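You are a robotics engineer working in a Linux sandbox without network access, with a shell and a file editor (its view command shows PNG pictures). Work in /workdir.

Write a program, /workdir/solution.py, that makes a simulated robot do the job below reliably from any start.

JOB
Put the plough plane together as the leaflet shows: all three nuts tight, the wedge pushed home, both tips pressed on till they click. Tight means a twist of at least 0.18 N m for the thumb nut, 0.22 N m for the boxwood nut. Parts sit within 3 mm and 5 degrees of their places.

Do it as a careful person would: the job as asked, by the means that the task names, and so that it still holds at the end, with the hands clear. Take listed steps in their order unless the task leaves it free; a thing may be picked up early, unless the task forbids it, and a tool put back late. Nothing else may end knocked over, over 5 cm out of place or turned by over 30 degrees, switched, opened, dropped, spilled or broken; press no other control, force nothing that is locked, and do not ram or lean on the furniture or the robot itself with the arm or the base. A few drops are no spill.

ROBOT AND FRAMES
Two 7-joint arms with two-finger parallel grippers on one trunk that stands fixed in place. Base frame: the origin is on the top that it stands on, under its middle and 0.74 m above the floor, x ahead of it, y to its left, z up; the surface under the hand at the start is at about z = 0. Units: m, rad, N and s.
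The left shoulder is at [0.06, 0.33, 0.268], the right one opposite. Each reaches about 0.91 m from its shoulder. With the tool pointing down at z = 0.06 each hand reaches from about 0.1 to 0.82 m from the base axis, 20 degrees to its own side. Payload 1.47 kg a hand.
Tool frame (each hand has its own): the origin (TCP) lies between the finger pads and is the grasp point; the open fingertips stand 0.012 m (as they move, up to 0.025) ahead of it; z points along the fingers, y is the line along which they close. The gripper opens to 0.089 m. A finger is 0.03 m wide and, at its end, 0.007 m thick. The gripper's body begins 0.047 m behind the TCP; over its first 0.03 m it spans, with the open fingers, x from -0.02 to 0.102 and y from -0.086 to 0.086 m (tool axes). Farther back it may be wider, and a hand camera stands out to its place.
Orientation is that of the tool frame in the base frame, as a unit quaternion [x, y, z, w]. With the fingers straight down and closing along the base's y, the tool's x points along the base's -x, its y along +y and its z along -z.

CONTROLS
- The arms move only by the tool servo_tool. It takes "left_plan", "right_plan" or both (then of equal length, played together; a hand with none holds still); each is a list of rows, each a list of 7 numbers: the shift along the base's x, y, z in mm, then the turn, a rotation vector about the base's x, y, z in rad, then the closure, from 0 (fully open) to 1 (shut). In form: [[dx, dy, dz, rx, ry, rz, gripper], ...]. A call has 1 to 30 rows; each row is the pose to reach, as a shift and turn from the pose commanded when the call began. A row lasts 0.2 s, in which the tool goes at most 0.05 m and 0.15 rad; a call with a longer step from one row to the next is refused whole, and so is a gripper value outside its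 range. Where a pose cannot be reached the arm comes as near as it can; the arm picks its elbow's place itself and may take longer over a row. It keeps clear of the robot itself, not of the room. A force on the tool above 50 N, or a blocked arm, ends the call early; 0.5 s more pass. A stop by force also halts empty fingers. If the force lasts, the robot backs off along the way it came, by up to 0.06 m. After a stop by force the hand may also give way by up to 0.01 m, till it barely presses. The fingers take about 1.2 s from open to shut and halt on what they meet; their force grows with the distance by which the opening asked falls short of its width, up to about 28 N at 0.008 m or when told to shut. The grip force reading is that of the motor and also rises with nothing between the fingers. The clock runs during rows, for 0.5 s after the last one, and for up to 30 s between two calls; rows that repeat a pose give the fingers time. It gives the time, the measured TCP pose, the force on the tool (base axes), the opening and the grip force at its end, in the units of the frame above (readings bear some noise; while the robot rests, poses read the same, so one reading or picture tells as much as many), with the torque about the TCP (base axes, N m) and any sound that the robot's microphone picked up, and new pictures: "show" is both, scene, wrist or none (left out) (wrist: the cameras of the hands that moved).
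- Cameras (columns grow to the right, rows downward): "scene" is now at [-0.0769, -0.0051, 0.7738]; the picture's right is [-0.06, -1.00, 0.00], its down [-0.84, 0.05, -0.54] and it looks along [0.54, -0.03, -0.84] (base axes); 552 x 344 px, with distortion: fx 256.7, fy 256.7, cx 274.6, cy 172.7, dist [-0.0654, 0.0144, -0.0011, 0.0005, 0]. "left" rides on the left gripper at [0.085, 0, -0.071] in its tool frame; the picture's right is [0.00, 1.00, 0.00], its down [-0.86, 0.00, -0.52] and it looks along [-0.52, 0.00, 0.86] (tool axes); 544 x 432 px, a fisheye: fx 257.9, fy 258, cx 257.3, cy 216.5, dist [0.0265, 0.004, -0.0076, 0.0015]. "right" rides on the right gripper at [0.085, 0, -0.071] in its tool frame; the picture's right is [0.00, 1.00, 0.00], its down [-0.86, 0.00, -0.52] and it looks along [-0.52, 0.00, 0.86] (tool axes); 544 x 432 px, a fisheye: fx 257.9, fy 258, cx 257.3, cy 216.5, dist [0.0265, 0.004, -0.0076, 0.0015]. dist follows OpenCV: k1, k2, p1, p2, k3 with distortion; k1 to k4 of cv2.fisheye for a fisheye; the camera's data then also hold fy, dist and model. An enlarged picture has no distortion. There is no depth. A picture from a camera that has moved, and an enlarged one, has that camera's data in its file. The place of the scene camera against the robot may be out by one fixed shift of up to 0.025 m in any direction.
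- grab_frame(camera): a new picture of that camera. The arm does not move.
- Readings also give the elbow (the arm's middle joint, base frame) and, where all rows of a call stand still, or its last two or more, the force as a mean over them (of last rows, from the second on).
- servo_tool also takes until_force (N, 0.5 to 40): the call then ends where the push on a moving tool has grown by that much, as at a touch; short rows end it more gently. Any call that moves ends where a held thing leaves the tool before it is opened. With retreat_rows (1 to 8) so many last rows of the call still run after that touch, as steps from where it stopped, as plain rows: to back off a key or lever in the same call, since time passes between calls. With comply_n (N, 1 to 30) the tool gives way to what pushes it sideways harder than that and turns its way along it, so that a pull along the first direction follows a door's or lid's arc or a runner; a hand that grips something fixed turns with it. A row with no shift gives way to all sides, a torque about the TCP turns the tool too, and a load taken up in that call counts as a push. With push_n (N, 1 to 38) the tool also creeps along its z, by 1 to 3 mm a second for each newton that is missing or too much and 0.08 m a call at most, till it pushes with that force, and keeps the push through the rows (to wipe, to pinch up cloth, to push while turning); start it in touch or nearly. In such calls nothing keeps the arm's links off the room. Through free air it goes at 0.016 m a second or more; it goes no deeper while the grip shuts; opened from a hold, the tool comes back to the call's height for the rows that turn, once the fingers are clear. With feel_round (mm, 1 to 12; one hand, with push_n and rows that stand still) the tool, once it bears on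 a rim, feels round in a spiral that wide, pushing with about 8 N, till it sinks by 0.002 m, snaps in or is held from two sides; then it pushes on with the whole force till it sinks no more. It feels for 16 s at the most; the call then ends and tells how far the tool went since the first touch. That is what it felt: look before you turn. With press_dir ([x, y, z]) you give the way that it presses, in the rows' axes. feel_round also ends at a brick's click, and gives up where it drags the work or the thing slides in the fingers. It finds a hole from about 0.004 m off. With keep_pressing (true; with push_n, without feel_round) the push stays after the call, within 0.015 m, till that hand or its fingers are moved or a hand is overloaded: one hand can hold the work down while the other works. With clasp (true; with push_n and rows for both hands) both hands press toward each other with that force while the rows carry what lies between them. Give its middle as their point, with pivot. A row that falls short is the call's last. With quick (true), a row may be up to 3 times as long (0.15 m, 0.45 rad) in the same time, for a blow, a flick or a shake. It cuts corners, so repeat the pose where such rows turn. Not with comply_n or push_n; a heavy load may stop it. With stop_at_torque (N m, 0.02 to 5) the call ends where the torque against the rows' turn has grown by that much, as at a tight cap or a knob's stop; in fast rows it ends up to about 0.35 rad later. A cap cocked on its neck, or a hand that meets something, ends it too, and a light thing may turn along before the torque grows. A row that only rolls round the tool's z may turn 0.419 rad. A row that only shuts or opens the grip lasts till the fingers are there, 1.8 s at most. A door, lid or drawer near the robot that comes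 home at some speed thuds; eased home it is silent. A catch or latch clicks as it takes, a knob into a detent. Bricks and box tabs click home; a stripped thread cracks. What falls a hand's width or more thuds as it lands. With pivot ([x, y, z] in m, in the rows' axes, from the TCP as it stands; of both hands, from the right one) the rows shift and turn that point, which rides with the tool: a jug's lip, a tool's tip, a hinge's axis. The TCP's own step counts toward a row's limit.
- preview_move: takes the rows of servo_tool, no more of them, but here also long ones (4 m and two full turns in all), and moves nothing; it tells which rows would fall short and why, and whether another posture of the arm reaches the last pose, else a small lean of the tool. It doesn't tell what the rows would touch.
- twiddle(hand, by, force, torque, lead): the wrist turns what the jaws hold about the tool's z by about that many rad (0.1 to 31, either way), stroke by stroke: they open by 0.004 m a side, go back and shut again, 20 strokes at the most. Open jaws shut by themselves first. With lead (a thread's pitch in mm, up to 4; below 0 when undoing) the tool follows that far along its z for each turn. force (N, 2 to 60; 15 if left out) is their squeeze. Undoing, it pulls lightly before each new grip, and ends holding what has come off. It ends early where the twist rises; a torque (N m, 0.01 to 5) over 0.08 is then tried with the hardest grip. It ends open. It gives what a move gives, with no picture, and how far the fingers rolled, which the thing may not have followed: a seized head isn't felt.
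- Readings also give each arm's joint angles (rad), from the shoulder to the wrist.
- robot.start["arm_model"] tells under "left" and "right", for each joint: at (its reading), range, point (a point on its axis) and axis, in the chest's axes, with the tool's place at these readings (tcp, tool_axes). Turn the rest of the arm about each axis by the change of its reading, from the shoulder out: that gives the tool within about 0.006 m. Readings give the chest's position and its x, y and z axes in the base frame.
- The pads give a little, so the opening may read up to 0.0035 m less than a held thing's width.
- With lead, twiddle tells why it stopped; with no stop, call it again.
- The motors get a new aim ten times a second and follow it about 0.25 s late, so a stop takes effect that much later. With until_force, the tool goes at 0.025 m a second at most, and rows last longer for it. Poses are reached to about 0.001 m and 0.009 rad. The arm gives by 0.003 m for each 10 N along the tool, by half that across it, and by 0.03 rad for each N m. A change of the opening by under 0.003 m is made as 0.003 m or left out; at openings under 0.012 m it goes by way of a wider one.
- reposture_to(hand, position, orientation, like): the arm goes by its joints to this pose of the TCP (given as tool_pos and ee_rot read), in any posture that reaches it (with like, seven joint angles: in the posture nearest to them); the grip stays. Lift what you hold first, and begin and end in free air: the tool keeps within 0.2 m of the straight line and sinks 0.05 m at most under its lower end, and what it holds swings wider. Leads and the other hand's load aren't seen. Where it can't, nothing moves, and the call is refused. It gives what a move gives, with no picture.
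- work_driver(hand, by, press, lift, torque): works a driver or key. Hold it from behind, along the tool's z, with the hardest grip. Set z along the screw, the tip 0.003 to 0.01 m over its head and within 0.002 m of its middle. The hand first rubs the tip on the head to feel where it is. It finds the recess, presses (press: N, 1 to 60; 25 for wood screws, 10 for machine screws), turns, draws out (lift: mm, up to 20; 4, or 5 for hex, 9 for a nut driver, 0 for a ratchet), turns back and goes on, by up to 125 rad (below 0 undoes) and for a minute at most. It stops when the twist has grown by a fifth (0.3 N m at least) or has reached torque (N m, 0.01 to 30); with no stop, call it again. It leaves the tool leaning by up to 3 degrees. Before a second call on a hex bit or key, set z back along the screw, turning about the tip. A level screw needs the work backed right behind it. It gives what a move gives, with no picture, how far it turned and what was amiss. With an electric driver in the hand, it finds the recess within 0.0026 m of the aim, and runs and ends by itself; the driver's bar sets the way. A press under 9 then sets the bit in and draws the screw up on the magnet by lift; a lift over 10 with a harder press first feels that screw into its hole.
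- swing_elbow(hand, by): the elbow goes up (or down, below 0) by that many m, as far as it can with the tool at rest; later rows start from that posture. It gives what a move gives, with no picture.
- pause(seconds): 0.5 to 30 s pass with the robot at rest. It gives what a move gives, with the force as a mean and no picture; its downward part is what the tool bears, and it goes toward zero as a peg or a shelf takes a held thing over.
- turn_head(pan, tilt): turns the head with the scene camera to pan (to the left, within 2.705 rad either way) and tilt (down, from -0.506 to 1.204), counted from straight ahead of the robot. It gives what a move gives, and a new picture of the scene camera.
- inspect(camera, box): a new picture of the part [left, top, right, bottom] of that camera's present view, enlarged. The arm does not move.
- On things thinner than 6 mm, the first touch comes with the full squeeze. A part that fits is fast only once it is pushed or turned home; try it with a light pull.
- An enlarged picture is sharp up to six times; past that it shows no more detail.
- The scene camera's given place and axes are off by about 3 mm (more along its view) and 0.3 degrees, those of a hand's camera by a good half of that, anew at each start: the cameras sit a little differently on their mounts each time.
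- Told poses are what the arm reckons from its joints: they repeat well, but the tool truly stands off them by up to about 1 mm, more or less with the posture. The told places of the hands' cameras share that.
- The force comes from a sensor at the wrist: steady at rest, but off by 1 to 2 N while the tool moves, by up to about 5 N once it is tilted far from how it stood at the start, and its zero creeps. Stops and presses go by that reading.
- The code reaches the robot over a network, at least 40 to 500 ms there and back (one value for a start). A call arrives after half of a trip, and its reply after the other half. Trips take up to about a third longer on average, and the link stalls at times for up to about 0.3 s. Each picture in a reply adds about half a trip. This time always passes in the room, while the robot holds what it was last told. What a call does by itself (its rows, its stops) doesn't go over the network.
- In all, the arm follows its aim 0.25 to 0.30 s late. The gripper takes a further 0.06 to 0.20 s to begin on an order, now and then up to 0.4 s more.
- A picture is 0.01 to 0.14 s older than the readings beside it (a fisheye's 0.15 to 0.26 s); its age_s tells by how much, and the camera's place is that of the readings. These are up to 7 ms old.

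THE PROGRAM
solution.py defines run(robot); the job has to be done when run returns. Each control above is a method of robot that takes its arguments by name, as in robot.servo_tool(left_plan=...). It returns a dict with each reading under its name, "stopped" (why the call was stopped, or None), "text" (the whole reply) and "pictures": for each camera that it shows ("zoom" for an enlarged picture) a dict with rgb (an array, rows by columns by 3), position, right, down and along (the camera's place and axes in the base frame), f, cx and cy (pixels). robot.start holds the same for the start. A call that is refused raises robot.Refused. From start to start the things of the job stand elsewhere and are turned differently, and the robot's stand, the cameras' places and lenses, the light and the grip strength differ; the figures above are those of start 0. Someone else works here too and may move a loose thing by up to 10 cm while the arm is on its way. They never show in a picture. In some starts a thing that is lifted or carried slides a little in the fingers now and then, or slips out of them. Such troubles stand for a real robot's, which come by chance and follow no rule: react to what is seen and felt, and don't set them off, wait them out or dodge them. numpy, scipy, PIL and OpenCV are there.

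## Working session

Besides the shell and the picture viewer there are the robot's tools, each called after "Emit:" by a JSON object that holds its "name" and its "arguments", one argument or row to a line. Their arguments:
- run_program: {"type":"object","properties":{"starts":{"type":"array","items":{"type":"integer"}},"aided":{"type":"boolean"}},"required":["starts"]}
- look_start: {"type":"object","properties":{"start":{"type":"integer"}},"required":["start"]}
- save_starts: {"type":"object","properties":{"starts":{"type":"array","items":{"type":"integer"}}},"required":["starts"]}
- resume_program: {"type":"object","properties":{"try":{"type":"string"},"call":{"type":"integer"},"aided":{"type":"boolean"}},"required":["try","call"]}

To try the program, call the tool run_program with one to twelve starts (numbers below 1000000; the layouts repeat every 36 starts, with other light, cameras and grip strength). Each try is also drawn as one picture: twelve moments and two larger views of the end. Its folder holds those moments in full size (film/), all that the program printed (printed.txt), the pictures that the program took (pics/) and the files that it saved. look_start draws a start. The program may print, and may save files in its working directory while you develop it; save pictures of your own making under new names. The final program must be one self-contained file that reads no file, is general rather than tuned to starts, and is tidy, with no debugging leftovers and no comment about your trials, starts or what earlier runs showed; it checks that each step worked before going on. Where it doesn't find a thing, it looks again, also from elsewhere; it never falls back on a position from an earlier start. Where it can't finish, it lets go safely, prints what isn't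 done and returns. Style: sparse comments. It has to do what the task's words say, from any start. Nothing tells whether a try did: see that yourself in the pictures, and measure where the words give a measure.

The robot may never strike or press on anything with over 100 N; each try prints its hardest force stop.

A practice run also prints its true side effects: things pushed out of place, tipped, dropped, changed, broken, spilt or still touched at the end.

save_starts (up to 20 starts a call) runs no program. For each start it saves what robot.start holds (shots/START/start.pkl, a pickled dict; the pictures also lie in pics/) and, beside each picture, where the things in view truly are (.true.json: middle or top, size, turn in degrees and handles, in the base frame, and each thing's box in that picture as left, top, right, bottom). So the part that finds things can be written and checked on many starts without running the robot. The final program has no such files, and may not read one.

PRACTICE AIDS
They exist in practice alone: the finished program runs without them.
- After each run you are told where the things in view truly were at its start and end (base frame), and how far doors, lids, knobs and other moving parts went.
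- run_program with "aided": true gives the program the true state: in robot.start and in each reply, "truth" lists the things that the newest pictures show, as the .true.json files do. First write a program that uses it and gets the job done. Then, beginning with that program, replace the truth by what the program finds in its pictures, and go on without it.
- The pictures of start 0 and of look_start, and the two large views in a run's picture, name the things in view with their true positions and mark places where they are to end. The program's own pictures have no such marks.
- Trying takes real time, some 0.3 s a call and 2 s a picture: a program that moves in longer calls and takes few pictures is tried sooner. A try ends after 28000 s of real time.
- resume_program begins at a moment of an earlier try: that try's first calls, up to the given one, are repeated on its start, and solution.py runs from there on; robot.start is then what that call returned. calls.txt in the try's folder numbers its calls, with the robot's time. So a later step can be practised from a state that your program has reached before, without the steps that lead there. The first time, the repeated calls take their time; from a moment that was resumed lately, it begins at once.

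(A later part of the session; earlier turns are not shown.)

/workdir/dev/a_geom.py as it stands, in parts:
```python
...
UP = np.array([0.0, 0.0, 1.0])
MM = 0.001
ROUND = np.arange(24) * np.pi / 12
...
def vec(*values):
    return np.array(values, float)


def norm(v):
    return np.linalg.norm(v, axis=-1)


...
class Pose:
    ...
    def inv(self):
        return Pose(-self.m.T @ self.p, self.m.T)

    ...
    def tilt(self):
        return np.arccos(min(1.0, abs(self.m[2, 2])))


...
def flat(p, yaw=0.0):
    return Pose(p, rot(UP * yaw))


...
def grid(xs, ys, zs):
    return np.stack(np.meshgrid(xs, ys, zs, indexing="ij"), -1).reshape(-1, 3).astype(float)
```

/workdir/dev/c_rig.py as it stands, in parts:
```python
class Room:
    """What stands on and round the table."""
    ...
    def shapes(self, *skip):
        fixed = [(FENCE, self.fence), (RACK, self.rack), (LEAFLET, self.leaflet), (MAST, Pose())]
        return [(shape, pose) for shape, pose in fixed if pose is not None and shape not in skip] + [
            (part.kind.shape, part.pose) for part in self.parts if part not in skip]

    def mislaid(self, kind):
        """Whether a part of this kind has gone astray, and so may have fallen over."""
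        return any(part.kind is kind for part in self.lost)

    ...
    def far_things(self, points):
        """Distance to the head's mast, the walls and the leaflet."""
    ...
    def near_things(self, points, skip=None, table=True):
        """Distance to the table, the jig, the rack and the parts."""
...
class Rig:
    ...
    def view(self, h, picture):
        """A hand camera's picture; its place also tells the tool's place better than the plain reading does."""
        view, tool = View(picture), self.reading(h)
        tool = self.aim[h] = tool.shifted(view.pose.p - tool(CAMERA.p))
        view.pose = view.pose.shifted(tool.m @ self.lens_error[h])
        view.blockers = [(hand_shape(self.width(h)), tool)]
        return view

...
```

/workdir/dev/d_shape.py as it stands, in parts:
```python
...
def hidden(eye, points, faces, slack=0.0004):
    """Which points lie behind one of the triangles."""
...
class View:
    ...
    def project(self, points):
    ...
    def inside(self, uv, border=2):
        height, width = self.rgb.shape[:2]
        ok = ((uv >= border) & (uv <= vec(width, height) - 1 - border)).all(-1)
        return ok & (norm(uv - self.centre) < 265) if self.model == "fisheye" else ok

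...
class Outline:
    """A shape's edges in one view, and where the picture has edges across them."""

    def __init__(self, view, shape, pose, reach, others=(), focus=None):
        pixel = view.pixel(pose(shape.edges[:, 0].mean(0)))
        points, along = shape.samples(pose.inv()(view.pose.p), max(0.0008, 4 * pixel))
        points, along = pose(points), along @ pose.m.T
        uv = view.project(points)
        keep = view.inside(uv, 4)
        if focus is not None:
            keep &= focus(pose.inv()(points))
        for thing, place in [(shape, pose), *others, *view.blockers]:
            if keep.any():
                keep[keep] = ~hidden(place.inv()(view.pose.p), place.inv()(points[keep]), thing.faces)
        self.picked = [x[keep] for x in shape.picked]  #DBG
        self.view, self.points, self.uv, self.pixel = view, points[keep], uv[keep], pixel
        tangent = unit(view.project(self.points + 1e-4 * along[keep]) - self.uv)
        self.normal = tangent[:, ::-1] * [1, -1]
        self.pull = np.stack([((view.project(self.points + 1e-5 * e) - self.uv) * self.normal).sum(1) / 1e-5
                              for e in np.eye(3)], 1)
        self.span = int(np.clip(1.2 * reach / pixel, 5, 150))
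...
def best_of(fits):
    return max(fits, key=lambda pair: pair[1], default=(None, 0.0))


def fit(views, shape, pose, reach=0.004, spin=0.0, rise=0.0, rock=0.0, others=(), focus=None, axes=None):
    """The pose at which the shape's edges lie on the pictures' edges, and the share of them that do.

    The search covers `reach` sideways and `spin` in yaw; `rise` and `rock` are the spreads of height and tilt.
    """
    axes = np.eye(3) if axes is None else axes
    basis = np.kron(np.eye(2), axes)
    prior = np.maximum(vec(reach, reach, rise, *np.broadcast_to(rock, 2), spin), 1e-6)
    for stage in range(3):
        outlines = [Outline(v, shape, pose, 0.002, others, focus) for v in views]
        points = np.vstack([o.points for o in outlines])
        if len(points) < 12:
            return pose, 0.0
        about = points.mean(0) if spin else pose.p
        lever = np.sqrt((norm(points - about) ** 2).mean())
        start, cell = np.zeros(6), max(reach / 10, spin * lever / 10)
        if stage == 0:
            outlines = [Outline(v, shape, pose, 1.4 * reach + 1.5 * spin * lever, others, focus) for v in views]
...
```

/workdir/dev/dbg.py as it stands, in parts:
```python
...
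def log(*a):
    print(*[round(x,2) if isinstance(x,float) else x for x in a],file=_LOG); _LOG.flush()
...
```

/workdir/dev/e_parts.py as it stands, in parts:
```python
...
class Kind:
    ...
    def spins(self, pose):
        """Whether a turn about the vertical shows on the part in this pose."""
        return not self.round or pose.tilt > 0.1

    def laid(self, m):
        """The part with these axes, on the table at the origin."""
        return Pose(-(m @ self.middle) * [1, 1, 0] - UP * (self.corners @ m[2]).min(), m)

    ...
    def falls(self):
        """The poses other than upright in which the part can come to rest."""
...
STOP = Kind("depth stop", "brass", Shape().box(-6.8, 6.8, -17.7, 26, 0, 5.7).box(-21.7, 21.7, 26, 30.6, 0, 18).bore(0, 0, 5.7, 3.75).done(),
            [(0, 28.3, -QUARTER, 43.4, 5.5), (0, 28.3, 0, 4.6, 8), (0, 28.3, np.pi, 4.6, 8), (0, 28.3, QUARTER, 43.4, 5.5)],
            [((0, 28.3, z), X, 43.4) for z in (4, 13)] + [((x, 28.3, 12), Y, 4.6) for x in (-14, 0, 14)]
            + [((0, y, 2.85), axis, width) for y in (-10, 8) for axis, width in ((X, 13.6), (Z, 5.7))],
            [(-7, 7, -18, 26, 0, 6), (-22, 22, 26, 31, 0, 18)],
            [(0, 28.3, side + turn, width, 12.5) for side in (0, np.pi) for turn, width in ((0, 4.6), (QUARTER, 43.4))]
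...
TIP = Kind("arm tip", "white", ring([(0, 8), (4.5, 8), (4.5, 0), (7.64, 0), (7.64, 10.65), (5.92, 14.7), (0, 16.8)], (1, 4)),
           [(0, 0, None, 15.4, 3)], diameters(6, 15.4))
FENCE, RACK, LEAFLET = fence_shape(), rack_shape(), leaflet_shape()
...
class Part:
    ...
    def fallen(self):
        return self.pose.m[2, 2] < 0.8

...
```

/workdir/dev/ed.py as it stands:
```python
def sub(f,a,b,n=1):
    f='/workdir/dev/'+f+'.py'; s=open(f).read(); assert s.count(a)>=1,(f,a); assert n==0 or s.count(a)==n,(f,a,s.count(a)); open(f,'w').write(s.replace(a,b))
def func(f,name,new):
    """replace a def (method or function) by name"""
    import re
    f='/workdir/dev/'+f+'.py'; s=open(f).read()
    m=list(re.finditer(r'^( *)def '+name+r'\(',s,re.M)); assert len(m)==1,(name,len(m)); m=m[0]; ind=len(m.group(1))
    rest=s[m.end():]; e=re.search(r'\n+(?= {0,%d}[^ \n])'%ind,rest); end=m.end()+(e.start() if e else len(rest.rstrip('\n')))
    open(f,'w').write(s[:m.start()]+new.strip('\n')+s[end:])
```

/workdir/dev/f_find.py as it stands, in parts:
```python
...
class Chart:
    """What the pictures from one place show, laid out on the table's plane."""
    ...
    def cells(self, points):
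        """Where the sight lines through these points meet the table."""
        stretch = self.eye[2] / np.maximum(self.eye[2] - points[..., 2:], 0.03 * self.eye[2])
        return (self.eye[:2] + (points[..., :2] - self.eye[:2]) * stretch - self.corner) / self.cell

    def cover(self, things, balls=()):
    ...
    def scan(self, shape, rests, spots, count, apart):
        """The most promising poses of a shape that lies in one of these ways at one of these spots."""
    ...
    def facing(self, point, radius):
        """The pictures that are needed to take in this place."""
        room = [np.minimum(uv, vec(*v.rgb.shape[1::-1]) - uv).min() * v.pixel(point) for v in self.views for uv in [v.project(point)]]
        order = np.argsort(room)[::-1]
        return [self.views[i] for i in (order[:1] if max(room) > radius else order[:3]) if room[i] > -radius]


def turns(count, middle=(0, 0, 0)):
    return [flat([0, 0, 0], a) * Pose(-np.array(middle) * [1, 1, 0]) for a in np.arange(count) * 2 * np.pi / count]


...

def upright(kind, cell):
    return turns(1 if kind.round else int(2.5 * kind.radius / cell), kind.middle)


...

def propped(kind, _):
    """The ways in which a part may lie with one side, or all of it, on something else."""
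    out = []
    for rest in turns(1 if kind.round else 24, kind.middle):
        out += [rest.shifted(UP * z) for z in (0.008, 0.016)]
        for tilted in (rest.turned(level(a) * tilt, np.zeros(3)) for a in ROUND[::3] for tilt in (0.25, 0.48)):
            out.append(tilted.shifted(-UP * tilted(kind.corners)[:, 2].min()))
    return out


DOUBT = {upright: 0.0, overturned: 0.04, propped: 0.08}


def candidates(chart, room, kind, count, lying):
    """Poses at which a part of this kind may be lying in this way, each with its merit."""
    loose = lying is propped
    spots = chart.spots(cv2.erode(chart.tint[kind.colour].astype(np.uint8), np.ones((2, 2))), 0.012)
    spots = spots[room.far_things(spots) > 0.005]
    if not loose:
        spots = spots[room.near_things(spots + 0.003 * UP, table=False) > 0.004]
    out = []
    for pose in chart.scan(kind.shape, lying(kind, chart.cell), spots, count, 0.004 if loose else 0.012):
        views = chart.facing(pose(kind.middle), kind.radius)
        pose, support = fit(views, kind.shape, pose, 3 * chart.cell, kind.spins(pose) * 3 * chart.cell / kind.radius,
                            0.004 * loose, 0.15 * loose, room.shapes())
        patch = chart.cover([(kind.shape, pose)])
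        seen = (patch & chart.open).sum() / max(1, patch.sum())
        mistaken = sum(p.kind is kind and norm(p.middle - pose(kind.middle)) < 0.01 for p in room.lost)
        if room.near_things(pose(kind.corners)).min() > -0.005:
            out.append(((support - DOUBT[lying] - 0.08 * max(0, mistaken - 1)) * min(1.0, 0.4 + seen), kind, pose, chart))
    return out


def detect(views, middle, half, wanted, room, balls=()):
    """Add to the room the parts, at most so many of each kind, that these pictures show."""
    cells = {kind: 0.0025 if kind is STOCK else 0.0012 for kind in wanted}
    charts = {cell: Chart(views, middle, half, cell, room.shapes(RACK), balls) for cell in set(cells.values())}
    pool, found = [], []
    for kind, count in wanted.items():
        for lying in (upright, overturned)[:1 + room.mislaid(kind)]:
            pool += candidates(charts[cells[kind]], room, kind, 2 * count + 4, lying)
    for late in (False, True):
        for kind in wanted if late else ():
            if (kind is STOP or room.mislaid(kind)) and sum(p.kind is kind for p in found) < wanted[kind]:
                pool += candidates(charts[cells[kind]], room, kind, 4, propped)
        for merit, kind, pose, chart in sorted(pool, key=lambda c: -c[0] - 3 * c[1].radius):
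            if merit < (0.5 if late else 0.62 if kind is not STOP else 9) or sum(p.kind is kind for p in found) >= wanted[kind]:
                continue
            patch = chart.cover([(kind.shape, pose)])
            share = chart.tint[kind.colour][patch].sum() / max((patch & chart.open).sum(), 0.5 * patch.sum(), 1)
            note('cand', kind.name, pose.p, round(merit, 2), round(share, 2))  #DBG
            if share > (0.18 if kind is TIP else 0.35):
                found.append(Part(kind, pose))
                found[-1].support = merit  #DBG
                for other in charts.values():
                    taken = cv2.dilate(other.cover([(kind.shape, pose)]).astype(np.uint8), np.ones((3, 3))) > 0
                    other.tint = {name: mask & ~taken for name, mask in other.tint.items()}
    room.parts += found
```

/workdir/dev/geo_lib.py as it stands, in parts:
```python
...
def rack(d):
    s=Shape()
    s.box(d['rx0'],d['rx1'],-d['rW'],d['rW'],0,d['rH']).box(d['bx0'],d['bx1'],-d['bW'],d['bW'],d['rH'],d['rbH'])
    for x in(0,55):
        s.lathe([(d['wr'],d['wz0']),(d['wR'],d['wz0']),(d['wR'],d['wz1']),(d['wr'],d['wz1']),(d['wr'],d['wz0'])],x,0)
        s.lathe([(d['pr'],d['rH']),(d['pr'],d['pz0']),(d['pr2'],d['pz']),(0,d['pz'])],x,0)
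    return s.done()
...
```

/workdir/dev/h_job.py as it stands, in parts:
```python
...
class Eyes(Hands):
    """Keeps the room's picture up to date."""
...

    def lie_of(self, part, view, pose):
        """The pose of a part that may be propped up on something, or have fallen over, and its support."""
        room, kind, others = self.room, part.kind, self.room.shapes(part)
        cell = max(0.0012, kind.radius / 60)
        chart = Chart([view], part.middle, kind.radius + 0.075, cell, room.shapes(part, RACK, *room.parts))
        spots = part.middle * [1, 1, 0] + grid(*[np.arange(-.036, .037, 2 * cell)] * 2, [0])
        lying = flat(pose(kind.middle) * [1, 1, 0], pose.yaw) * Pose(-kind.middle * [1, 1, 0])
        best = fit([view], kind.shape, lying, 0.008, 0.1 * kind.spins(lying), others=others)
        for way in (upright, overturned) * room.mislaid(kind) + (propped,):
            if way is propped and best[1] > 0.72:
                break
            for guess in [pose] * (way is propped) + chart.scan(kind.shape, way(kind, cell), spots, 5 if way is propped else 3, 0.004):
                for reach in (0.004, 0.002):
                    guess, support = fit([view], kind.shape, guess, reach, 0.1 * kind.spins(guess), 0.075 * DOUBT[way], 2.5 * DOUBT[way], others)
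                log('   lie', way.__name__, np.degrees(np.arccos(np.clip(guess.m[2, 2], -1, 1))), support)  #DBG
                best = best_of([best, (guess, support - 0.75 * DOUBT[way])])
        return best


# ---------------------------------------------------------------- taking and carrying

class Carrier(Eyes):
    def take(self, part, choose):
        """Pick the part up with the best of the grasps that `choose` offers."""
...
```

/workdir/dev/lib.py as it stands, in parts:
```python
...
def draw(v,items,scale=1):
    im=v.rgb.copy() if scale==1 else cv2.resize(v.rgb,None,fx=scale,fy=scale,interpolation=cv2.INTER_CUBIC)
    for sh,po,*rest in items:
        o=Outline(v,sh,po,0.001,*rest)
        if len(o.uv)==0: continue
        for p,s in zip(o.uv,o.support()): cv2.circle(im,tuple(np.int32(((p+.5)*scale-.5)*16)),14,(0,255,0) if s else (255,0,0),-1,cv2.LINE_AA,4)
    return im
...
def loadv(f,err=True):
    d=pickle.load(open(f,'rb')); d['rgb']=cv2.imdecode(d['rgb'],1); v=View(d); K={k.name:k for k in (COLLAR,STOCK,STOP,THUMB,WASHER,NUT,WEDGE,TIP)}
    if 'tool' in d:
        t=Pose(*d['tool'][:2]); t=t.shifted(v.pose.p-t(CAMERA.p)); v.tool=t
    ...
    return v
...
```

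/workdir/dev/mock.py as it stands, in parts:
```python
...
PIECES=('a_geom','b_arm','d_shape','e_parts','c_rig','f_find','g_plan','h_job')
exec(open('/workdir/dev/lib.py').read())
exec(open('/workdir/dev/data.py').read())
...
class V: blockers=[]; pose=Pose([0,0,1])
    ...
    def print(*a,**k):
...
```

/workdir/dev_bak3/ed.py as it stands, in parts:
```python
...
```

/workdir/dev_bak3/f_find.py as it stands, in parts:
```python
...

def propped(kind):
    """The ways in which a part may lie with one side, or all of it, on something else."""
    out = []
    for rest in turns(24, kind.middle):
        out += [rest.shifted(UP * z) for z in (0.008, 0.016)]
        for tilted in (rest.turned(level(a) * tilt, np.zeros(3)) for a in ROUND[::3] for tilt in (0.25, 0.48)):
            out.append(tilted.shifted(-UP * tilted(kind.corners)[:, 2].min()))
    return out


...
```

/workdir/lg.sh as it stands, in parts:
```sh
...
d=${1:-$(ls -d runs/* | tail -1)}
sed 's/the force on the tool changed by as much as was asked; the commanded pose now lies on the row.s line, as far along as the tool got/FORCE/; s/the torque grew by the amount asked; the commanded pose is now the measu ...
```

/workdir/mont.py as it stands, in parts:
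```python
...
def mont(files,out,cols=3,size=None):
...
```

View /tmp/m.jpg

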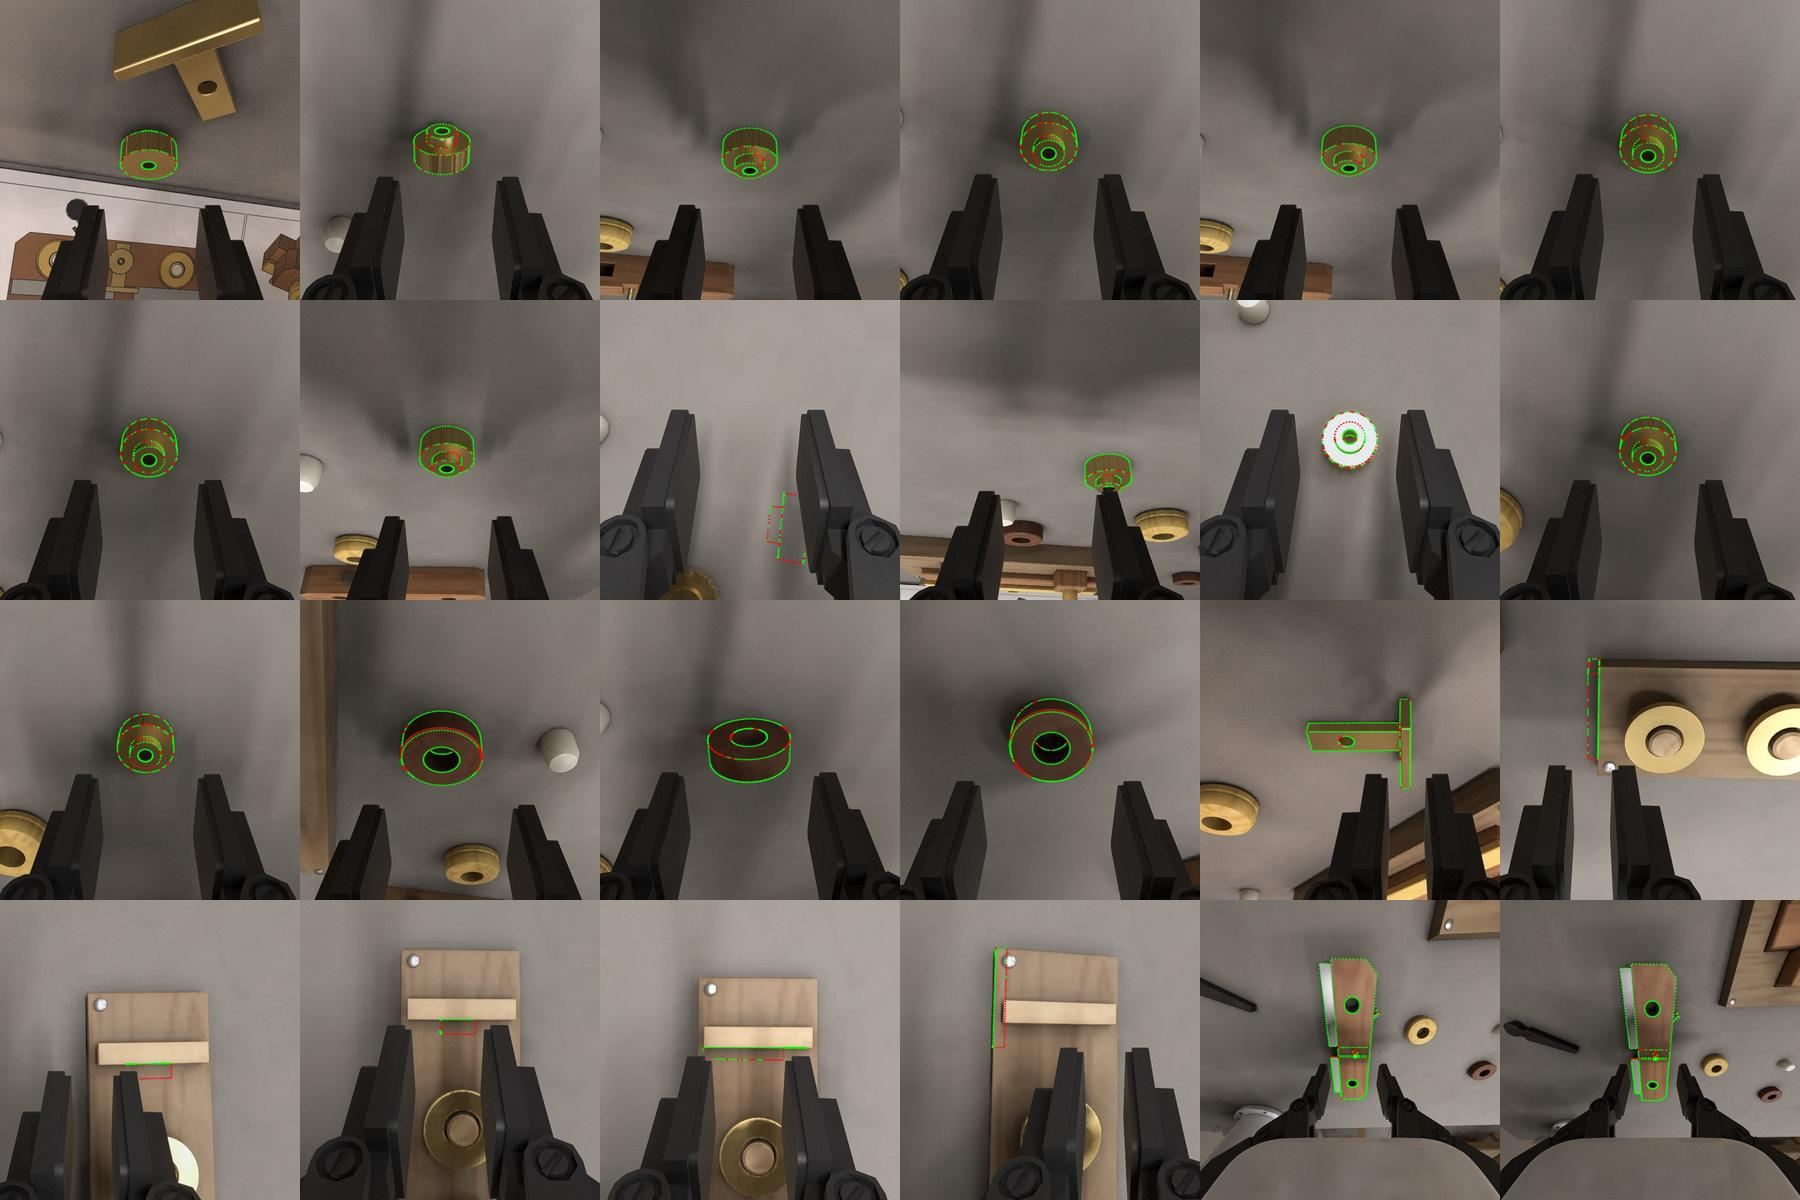

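```bash
cd /workdir && cat > /tmp/e4.py <<'EOF'
exec(open('/workdir/dev/ed.py').read())
sub('d_shape','''        points, along = pose(points), along @ pose.m.T
        uv = view.project(points)
        keep = view.inside(uv, 4)
        if focus is not None:
            keep &= focus(pose.inv()(points))
        for thing, place in [(shape, pose), *others, *view.blockers]:
''','''        keep = ~hidden(pose.inv()(view.pose.p), points, shape.faces)
        points, along, self.whole = pose(points), along @ pose.m.T, keep.sum()
        uv = view.project(points)
        keep &= view.inside(uv, 4)
        for thing, place in [*others, *view.blockers]:
''')
sub('d_shape','others=(), focus=None):','others=()):')
sub('d_shape','others=(), focus=None, axes=None):','others=(), axes=None, whole=0.0):')
sub('d_shape',', others, focus)',', others)',0)
sub('d_shape','''    The search covers `reach` sideways and `spin` in yaw; `rise` and `rock` are the spreads of height and tilt.
''','''    The search covers `reach` sideways and `spin` in yaw; `rise` and `rock` are the spreads of height and tilt.
    At least the share `whole` of the edges counts, hidden or not.
''')
sub('d_shape','''    support = np.concatenate([Outline(v, shape, pose, 0.001, others).support() for v in views])
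    return pose, support.mean() if len(support) >= 12 else 0.0
''','''    outlines = [Outline(v, shape, pose, 0.001, others) for v in views]
    support = np.concatenate([o.support() for o in outlines])
    return pose, support.sum() / max(len(support), whole * outlines[0].whole) if len(support) >= 12 else 0.0
''')
s=open('/workdir/dev/f_find.py').read()
a=s.index('def upright(kind, cell):'); b=s.index('def propped(kind, _):')
s=s[:a]+'''def lies(kind, cell, fallen):
    """For each way of lying on the table, upright first, a part's poses at the origin in all its turns."""
    return [[turn * rest for turn in turns(max(24, int(2.5 * kind.radius / cell)) if kind.spins(rest) else 1)]
            for rest in [kind.laid(np.eye(3))] + kind.falls * fallen]


'''+s[b:]
s=s.replace('def propped(kind, _):','def propped(kind):').replace('''DOUBT = {upright: 0.0, overturned: 0.04, propped: 0.08}


''','')
open('/workdir/dev/f_find.py','w').write(s)
func('f_find','candidates','''
def candidates(chart, room, kind, count, rests, loose=False):
    """Poses at which a part of this kind may lie in one of these ways, each with its merit."""
    spots = chart.spots(cv2.erode(chart.tint[kind.colour].astype(np.uint8), np.ones((2, 2))), 0.012)
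    spots = spots[room.far_things(spots) > 0.005]
    if not loose:
        spots = spots[room.near_things(spots + 0.003 * UP, table=False) > 0.004]
    out = []
    for pose in chart.scan(kind.shape, rests, spots, count, 0.004 if loose else 0.012):
        views = chart.facing(pose(kind.middle), kind.radius)
        pose, support = fit(views, kind.shape, pose, 3 * chart.cell, kind.spins(pose) * 3 * chart.cell / kind.radius,
                            0.004 * loose, 0.15 * loose, room.shapes(), whole=0.6)
        part, patch = Part(kind, pose), chart.cover([(kind.shape, pose)])
        seen = (patch & chart.open).sum() / max(1, patch.sum())
        mistakes = sum(p.kind is kind and norm(p.middle - part.middle) < 0.01 for p in room.lost)
        if room.near_things(part.corners).min() > -0.005:
            out.append(((support - 0.08 * (loose + part.fallen + max(0, mistakes - 1))) * min(1.0, 0.4 + seen), kind, pose, chart))
    return out
''')
sub('f_find','''        for lying in (upright, overturned)[:1 + room.mislaid(kind)]:
            pool += candidates(charts[cells[kind]], room, kind, 2 * count + 4, lying)
''','''        for rests in lies(kind, cells[kind], room.mislaid(kind)):
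            pool += candidates(charts[cells[kind]], room, kind, 2 * count + 4, rests)
''')
sub('f_find','room, kind, 4, propped)','room, kind, 4, propped(kind), True)')
func('h_job','lie_of','''
    def lie_of(self, part, view, pose):
        """The pose of a part that may be propped up on something, or have fallen over, and its support."""
        room, kind, others = self.room, part.kind, self.room.shapes(part)
        cell = max(0.0012, kind.radius / 60)
        chart = Chart([view], part.middle, kind.radius + 0.075, cell, room.shapes(part, RACK, *room.parts))
        spots = part.middle * [1, 1, 0] + grid(*[np.arange(-.036, .037, 2 * cell)] * 2, [0])

        def judged(guess, loose):
            for reach in (0.004, 0.002) if loose else (0.006,):
                guess, support = fit([view], kind.shape, guess, reach, 0.12 * kind.spins(guess), 0.006 * loose, 0.2 * loose, others, whole=0.7)
            contact = room.near_things(guess(kind.corners), part, not loose).min()
            log('   lie', loose, np.degrees(np.arccos(np.clip(guess.m[2, 2], -1, 1))), support, contact / MM)  #DBG
            return guess, support * (-0.006 < contact < 0.02) - 0.06 * loose - 0.03 * Part(kind, guess).fallen

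        guesses = [flat(pose(kind.middle) * [1, 1, 0], pose.yaw) * kind.laid(np.eye(3))] + [pose] * part.fallen
        for rests in lies(kind, cell, True) if room.mislaid(kind) else ():
            guesses += chart.scan(kind.shape, rests, spots, 3, 0.004)
        fits = [judged(guess, False) for guess in guesses]
        if best_of(fits)[1] < (0.72 if kind is STOP else 0.55):
            fits += [judged(guess, True) for guess in [pose, *chart.scan(kind.shape, propped(kind), spots, 5, 0.004)]]
        return best_of(fits)
''')
EOF
python3 /tmp/e4.py; grep -n focus dev/[a-h]_*.py; cat > /tmp/lie.py <<'EOF'
"""replay the close looks of runs with every kind counted as mislaid"""
PIECES=('a_geom','b_arm','d_shape','e_parts','c_rig','f_find','g_plan','h_job')
exec(open('/workdir/dev/lib.py').read())
import os,re
def room_of(v):
    R=Room(); R.fence,R.rack,R.leaflet=v.room
    for k,p,held,fitted in v.parts: R.parts.append(Part(k,p)); R.parts[-1].held,R.parts[-1].fitted=held,fitted
    return R
ALL='-a' in sys.argv; IM=[]
for r in [x for x in sys.argv[1:] if x[0]!='-']:
    names=re.findall(r'^look (\D+?) \[',open(r+'/log.txt').read(),re.M)
    for o,name in zip(sorted(glob.glob(r+'/o*_look.jpg')),names):
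        f=o.replace('/o','/v').replace('_look.jpg','.pkl'); v=loadv(f); R=room_of(v); T=pickle.load(open(f,'rb'))['truth']
        c=vec(*v.rgb.shape[1::-1])/2
        part=min((p for p in R.parts if p.kind.name==name and not p.fitted),key=lambda p:norm(v.project(p.middle)-c)); kind=part.kind
        if '-n' not in sys.argv: R.lost=[part]
        if '-s' in sys.argv and kind is not STOP: continue
        job=Eyes.__new__(Eyes); job.room=R; t=time.time()
        pose,s0=fit([v],kind.shape,part.pose,.011,.12*kind.spins(part.pose),others=R.shapes(part))
        po,s=job.lie_of(part,v,pose); a=np.degrees(np.arccos(np.clip(po.m[2,2],-1,1)))
        T=[x for x in T if name in x['name']]; tt=min(T,key=lambda x:norm(vec(*x['centre'])-po(kind.middle))) if T else None
        e=norm(vec(*tt['centre'])-po(kind.middle))/MM if tt else -1; ta=tt['tilt'] if tt else 0
        da=min(abs(a-ta),abs(180-a-ta) if kind.reversible else 999)
        if ALL or da>8 or e>4 or s<.5:
            print(f[5:],name,f'fit {s0:.2f} lie {s:.2f} tilt {a:.0f} true {ta} err {e:.1f} cpu {time.time()-t:.1f}','BAD'*bool((da>8 or e>4) and s>=.45),flush=True); IM.append(draw(v,[(kind.shape,po,R.shapes(part))]))
if IM: mont(IM[:30],'/tmp/m.jpg',6,300)
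EOF
python3 /tmp/lie.py -a runs/039_start30 runs/039_start19
```

```text
Traceback (most recent call last):
  File "/tmp/lie.py", line 20, in <module>
    po,s=job.lie_of(part,v,pose); a=np.degrees(np.arccos(np.clip(po.m[2,2],-1,1)))
         ~~~~~~~~~~^^^^^^^^^^^^^
  File "/workdir/dev/h_job.py", line 211, in lie_of
    guesses = [flat(pose(kind.middle) * [1, 1, 0], pose.yaw) * kind.laid(np.eye(3))] + [pose] * part.fallen
                                                                                       ~~~~~~~^~~~~~~~~~~~~
TypeError: can't multiply sequence by non-int of type 'numpy.bool'
```

```bash
cd /workdir && sed -i 's/return self.pose.m\[2, 2\] < 0.8/return bool(self.pose.m[2, 2] < 0.8)/' dev/e_parts.py && python3 /tmp/lie.py -a runs/039_start30 runs/039_start19
```

```text
039_start30/v020.pkl thumb nut fit 0.89 lie 0.89 tilt 0 true 0 err 0.9 cpu 1.2 
039_start30/v045.pkl thumb nut fit 0.75 lie 0.72 tilt 90 true 90 err 1.5 cpu 2.1 
039_start30/v057.pkl thumb nut fit 0.42 lie 0.84 tilt 180 true 180 err 2.0 cpu 1.1 
039_start30/v059.pkl thumb nut fit 0.76 lie 0.73 tilt 180 true 180 err 1.6 cpu 0.9 
039_start30/v071.pkl thumb nut fit 0.39 lie 0.86 tilt 180 true 180 err 2.2 cpu 1.0 
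039_start30/v073.pkl thumb nut fit 0.79 lie 0.76 tilt 180 true 180 err 2.8 cpu 1.3 
039_start30/v085.pkl thumb nut fit 0.38 lie 0.73 tilt 180 true 180 err 2.1 cpu 1.1 
039_start30/v087.pkl thumb nut fit 0.83 lie 0.80 tilt 179 true 180 err 2.3 cpu 1.4 
039_start30/v093.pkl thumb nut fit 0.04 lie 0.28 tilt 90 true 180 err 46.8 cpu 1.5 
039_start30/v095.pkl thumb nut fit 0.06 lie 0.80 tilt 180 true 180 err 1.2 cpu 1.7 
039_start30/v099.pkl thumb nut fit 0.58 lie 0.56 tilt 180 true 180 err 2.5 cpu 1.4 
039_start30/v105.pkl thumb nut fit 0.36 lie 0.72 tilt 180 true 180 err 2.5 cpu 1.0 
039_start30/v107.pkl thumb nut fit 0.76 lie 0.72 tilt 179 true 180 err 3.2 cpu 1.2 
039_start30/v119.pkl spacer collar fit 0.72 lie 0.72 tilt 0 true 0 err 1.2 cpu 1.5 
039_start30/v131.pkl spacer collar fit 0.72 lie 0.69 tilt 90 true 90 err 2.4 cpu 1.4 
039_start30/v143.pkl spacer collar fit 0.72 lie 0.72 tilt 0 true 0 err 1.7 cpu 1.5 
039_start30/v153.pkl depth stop fit 0.91 lie 0.91 tilt 0 true 0 err 0.9 cpu 3.8 
039_start30/v167.pkl depth stop fit 0.48 lie 0.58 tilt 90 true 90 err 97.2 cpu 5.1 BAD
039_start30/v178.pkl depth stop fit 0.61 lie 0.65 tilt 90 true 90 err 207.9 cpu 8.1 BAD
039_start30/v181.pkl depth stop fit 0.48 lie 0.46 tilt 90 true 90 err 220.7 cpu 6.1 BAD
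039_start30/v183.pkl depth stop fit 0.16 lie 0.65 tilt 90 true 90 err 208.6 cpu 7.5 BAD
039_start30/v186.pkl depth stop fit 0.44 lie 0.85 tilt 90 true 90 err 215.3 cpu 3.3 BAD
039_start30/v189.pkl stock fit 0.91 lie 0.91 tilt 0 true 0 err 1.9 cpu 6.3 
039_start30/v201.pkl stock fit 0.89 lie 0.90 tilt 0 true 0 err 1.9 cpu 9.0 
039_start30/v213.pkl stock fit 0.90 lie 0.90 tilt 0 true 0 err 1.9 cpu 6.3 
039_start30/v225.pkl stock fit 0.90 lie 0.90 tilt 0 true 0 err 2.3 cpu 6.0 
039_start30/v237.pkl stock fit 0.90 lie 0.90 tilt 0 true 0 err 2.2 cpu 5.3 
039_start19/v020.pkl boxwood nut fit 0.66 lie 0.66 tilt 0 true 0 err 1.7 cpu 2.3 
039_start19/v028.pkl boxwood nut fit 0.31 lie 0.48 tilt 0 true 0 err 1.8 cpu 4.1 
039_start19/v030.pkl boxwood nut fit 0.71 lie 0.59 tilt 0 true 0 err 2.3 cpu 2.8 
039_start19/v040.pkl boxwood nut fit 0.57 lie 0.57 tilt 0 true 0 err 1.8 cpu 2.5 
039_start19/v049.pkl arm tip fit 0.96 lie 0.96 tilt 0 true 0 err 1.6 cpu 1.4 
039_start19/v061.pkl arm tip fit 0.67 lie 0.74 tilt 180 true 180 err 1.7 cpu 1.1 
039_start19/v063.pkl arm tip fit 0.77 lie 0.74 tilt 178 true 180 err 1.7 cpu 1.6 
039_start19/v065.pkl arm tip fit 0.89 lie 0.86 tilt 178 true 180 err 2.5 cpu 1.4 
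039_start19/v077.pkl arm tip fit 0.46 lie 0.58 tilt 90 true 90 err 29.9 cpu 1.0 BAD
039_start19/v079.pkl arm tip fit 0.44 lie 0.67 tilt 90 true 90 err 33.0 cpu 1.3 BAD
039_start19/v081.pkl arm tip fit 0.01 lie 0.61 tilt 180 true 90 err 1.2 cpu 1.1 BAD
039_start19/v083.pkl arm tip fit 0.47 lie 0.74 tilt 90 true 90 err 36.4 cpu 1.4 BAD
039_start19/v085.pkl arm tip fit 0.56 lie 0.56 tilt 90 true 90 err 34.3 cpu 1.2 BAD
039_start19/v098.pkl arm tip fit 0.36 lie 0.39 tilt 0 true 89 err 3.7 cpu 2.3 
039_start19/v100.pkl arm tip fit 0.37 lie 0.70 tilt 90 true 89 err 2.2 cpu 0.6 
039_start19/v102.pkl arm tip fit 0.23 lie 0.63 tilt 90 true 89 err 2.0 cpu 0.7 
039_start19/v104.pkl arm tip fit 0.34 lie 0.37 tilt 0 true 89 err 4.1 cpu 1.2 
039_start19/v108.pkl arm tip fit 0.49 lie 0.46 tilt 160 true 89 err 0.6 cpu 1.5 BAD
039_start19/v110.pkl arm tip fit 0.42 lie 0.43 tilt 90 true 89 err 2.3 cpu 2.8 
039_start19/v118.pkl arm tip fit 0.39 lie 0.41 tilt 160 true 90 err 3.7 cpu 1.8 
039_start19/v120.pkl arm tip fit 0.45 lie 0.70 tilt 90 true 90 err 38.0 cpu 1.0 BAD
039_start19/v126.pkl arm tip fit 0.00 lie 0.63 tilt 90 true 90 err 37.1 cpu 0.7 BAD
039_start19/v130.pkl arm tip fit 0.46 lie 0.70 tilt 90 true 90 err 1.5 cpu 0.7 
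039_start19/v133.pkl arm tip fit 0.91 lie 0.88 tilt 88 true 90 err 5.1 cpu 1.5 BAD
039_start19/v145.pkl arm tip fit 0.96 lie 0.96 tilt 0 true 0 err 2.3 cpu 0.7 
039_start19/v155.pkl wedge fit 0.90 lie 0.90 tilt 0 true 0 err 1.6 cpu 5.6 
039_start19/v165.pkl depth stop fit 0.92 lie 0.92 tilt 0 true 0 err 1.6 cpu 5.8 
039_start19/v177.pkl depth stop fit 0.90 lie 0.87 tilt 90 true 90 err 1.5 cpu 4.7 
039_start19/v189.pkl depth stop fit 0.91 lie 0.88 tilt 164 true 164 err 0.8 cpu 7.6 
039_start19/v203.pkl depth stop fit 0.94 lie 0.94 tilt 0 true 0 err 0.9 cpu 4.7 
```

View /tmp/m.jpg

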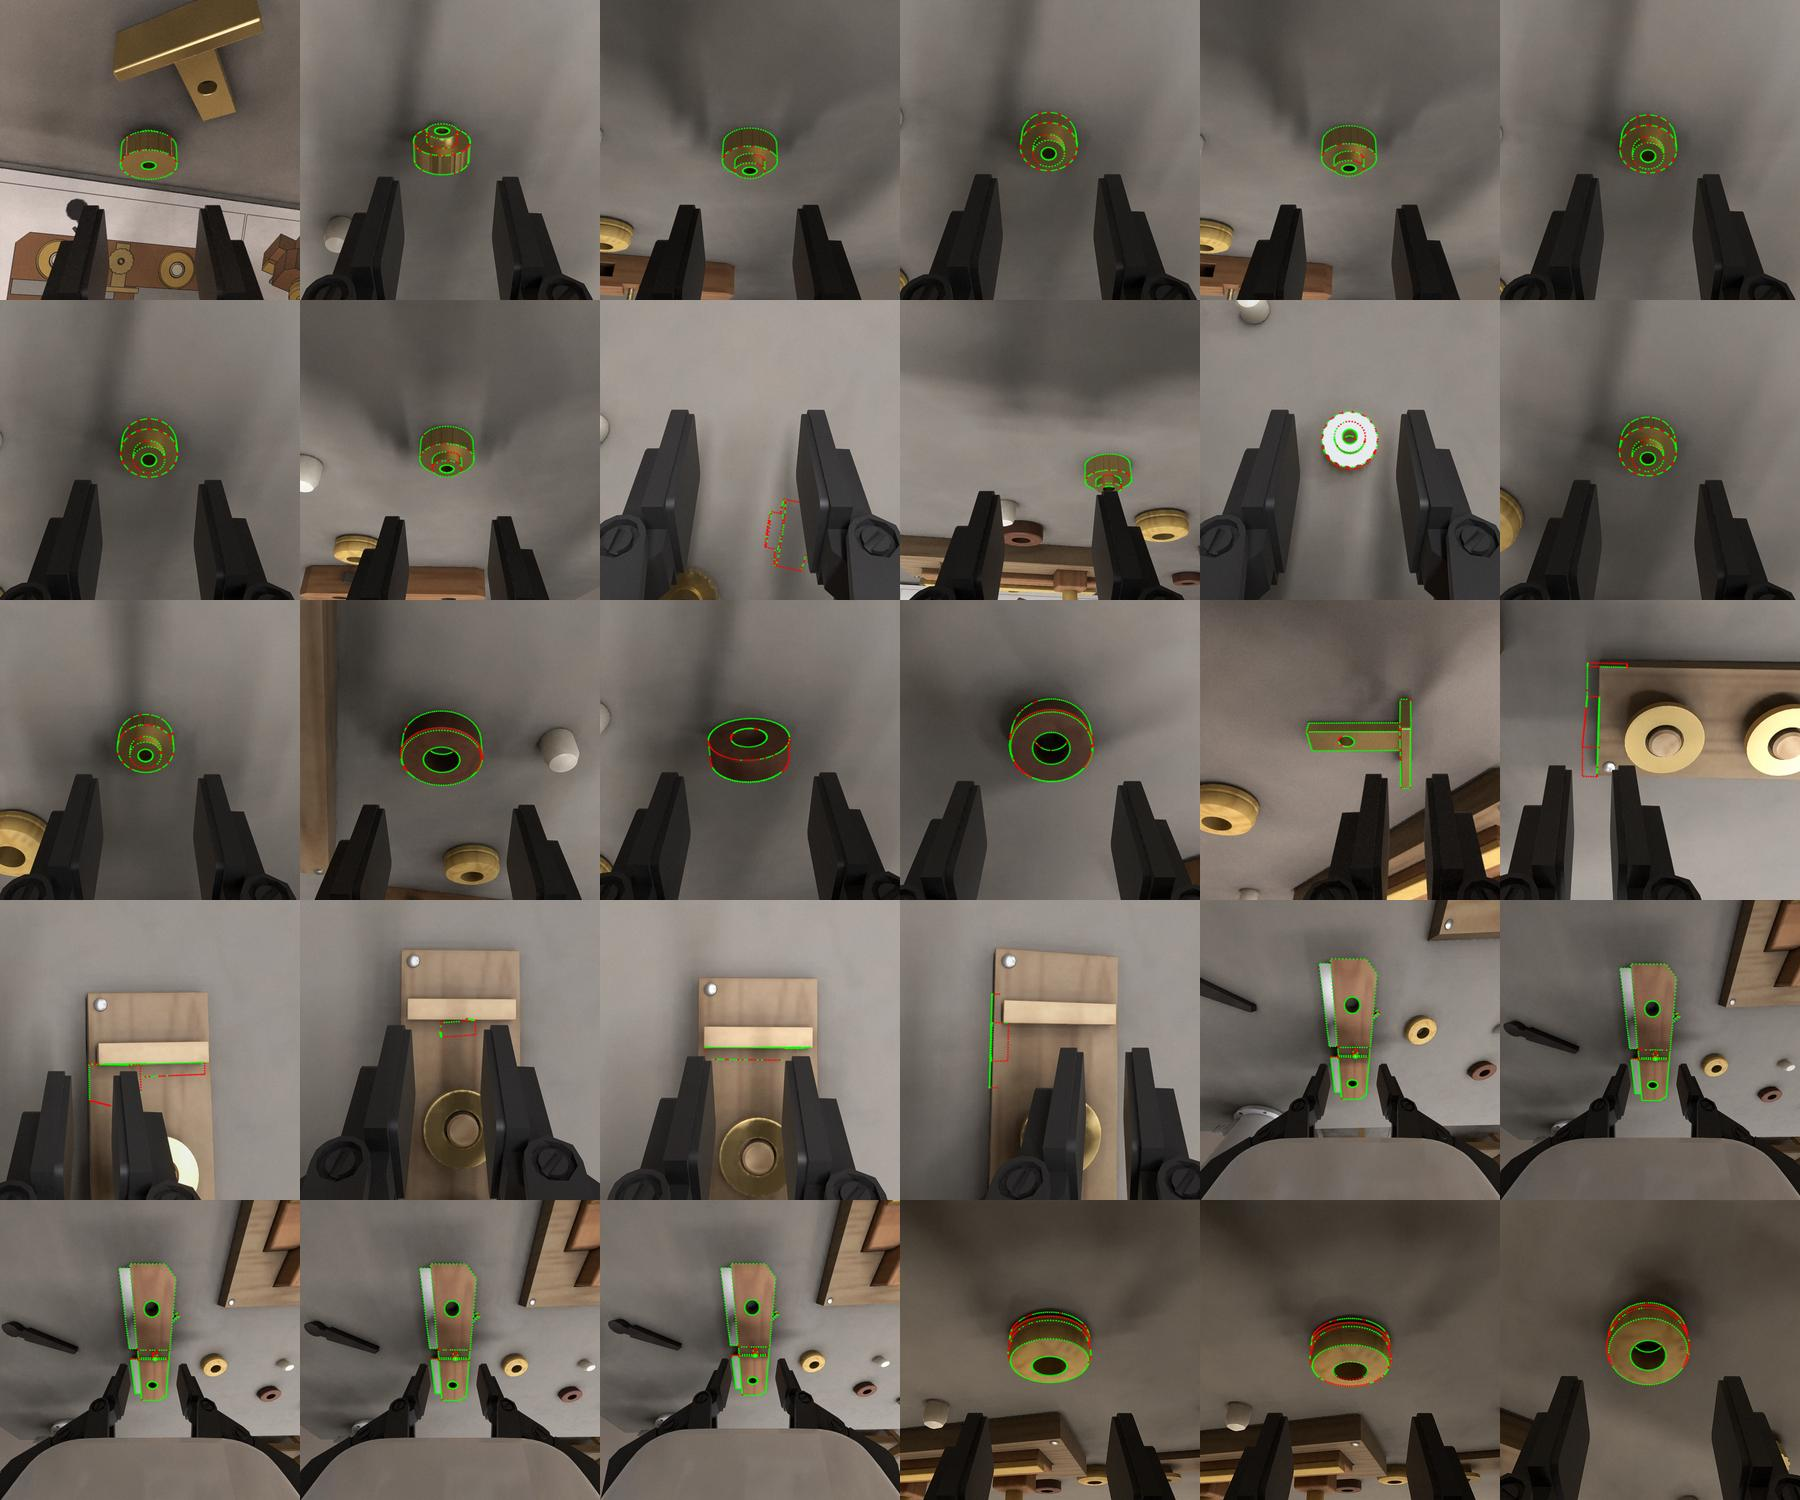

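```bash
cd /workdir && python3 /tmp/lie.py runs/039_start19 >/dev/null; cp /tmp/m.jpg /tmp/m2.jpg
```

```text
(no output)
```

```bash
cd /workdir && cat > /tmp/t6.py <<'EOF'
import sys; sys.argv=['x']
exec(open('/tmp/lie.py').read().split("ALL=")[0])
for f in ('186','178','167'):
    v=loadv(f'runs/039_start30/v{f}.pkl'); R=room_of(v); part=[p for p in R.parts if p.kind is STOP][0]; R.lost=[part]
    job=Eyes.__new__(Eyes); job.room=R
    po,s=job.lie_of(part,v,part.pose); o=Outline(v,STOP.shape,po,.001,R.shapes(part))
    print(s,o.whole,len(o.uv),o.support().sum(),R.rack.inv()(po(STOP.middle))/MM,po.m[2], R.near_things(po(STOP.corners),part,False).min())
EOF
python3 /tmp/t6.py; grep -n "whole" dev/d_shape.py
```

```text
0.8464044943820225 347 267 234 [96.16 24.55 24.15] [ 0. -1.  0.] -0.0033961688049223143
0.6537944664031621 338 253 173 [95.04  2.29 14.24] [0.95 0.32 0.  ] -8.956870285873757e-06
0.5798484848484848 321 264 161 [-27.17   9.37  24.15] [ 0. -1.  0.] -0.003392551362582613
146:        points, along, self.whole = pose(points), along @ pose.m.T, keep.sum()
214:def fit(views, shape, pose, reach=0.004, spin=0.0, rise=0.0, rock=0.0, others=(), axes=None, whole=0.0):
218:    At least the share `whole` of the edges counts, hidden or not.
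245:    return pose, support.sum() / max(len(support), whole * outlines[0].whole) if len(support) >= 12 else 0.0
```

```bash
cd /workdir && cat > /tmp/t7.py <<'EOF'
import sys; sys.argv=['x']
exec(open('/tmp/lie.py').read().split("ALL=")[0])
IM=[]
for f in ('061','063','077','079','083','098','104','110','118','120','130','133'):
    f=f'runs/039_start19/v{f}.pkl'; v=loadv(f); T=pickle.load(open(f,'rb'))['truth']
    c=vec(*v.rgb.shape[1::-1])/2
    t=min((t for t in T if t['name']=='arm tip'),key=lambda t:norm(v.project(vec(*t['centre']))-c)); p=vec(*t['centre'])*[1,1,0]
    rest=TIP.falls[t['tilt']>120]
    po,s=best_of(fit([v],TIP.shape,flat(p,a)*rest,.004,.12*TIP.spins(rest)) for a in ROUND)
    po2,s2=fit([v],TIP.shape,po,.002,.05*TIP.spins(rest),.002)
    print(f,t['tilt'],round(s,2),round(s2,2),(po2.p-po.p)/MM)
    u=np.int32(v.project(po(TIP.middle))*3); IM+=[draw(v,it,3)[u[1]-150:u[1]+150,u[0]-150:u[0]+150] for it in([],[(TIP.shape,po)])]
mont(IM,'/tmp/m.jpg',6)
EOF
python3 /tmp/t7.py
```

```text
runs/039_start19/v061.pkl 180 0.79 0.87 [ 1.7  -0.27  2.95]
runs/039_start19/v063.pkl 180 0.78 0.93 [ 0.87 -1.87  3.28]
runs/039_start19/v077.pkl 90 0.67 0.78 [ 3.05 -1.2   4.72]
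runs/039_start19/v079.pkl 90 0.71 0.81 [ 2.37 -1.19  4.  ]
runs/039_start19/v083.pkl 90 0.92 0.92 [-0.47 -0.67  1.31]
runs/039_start19/v098.pkl 89 0.66 0.74 [ 2.1  -1.09  3.5 ]
runs/039_start19/v104.pkl 89 0.71 0.76 [ 2.4  -0.47  1.98]
runs/039_start19/v110.pkl 89 0.47 0.5 [ 0.91 -1.5   2.74]
runs/039_start19/v118.pkl 90 0.77 0.87 [ 1.77 -0.57  2.91]
runs/039_start19/v120.pkl 90 0.56 0.57 [-0.2   0.3  -0.52]
runs/039_start19/v130.pkl 90 0.75 0.81 [-2.37  1.68  3.83]
runs/039_start19/v133.pkl 90 0.9 0.9 [1.35 1.61 1.47]
```

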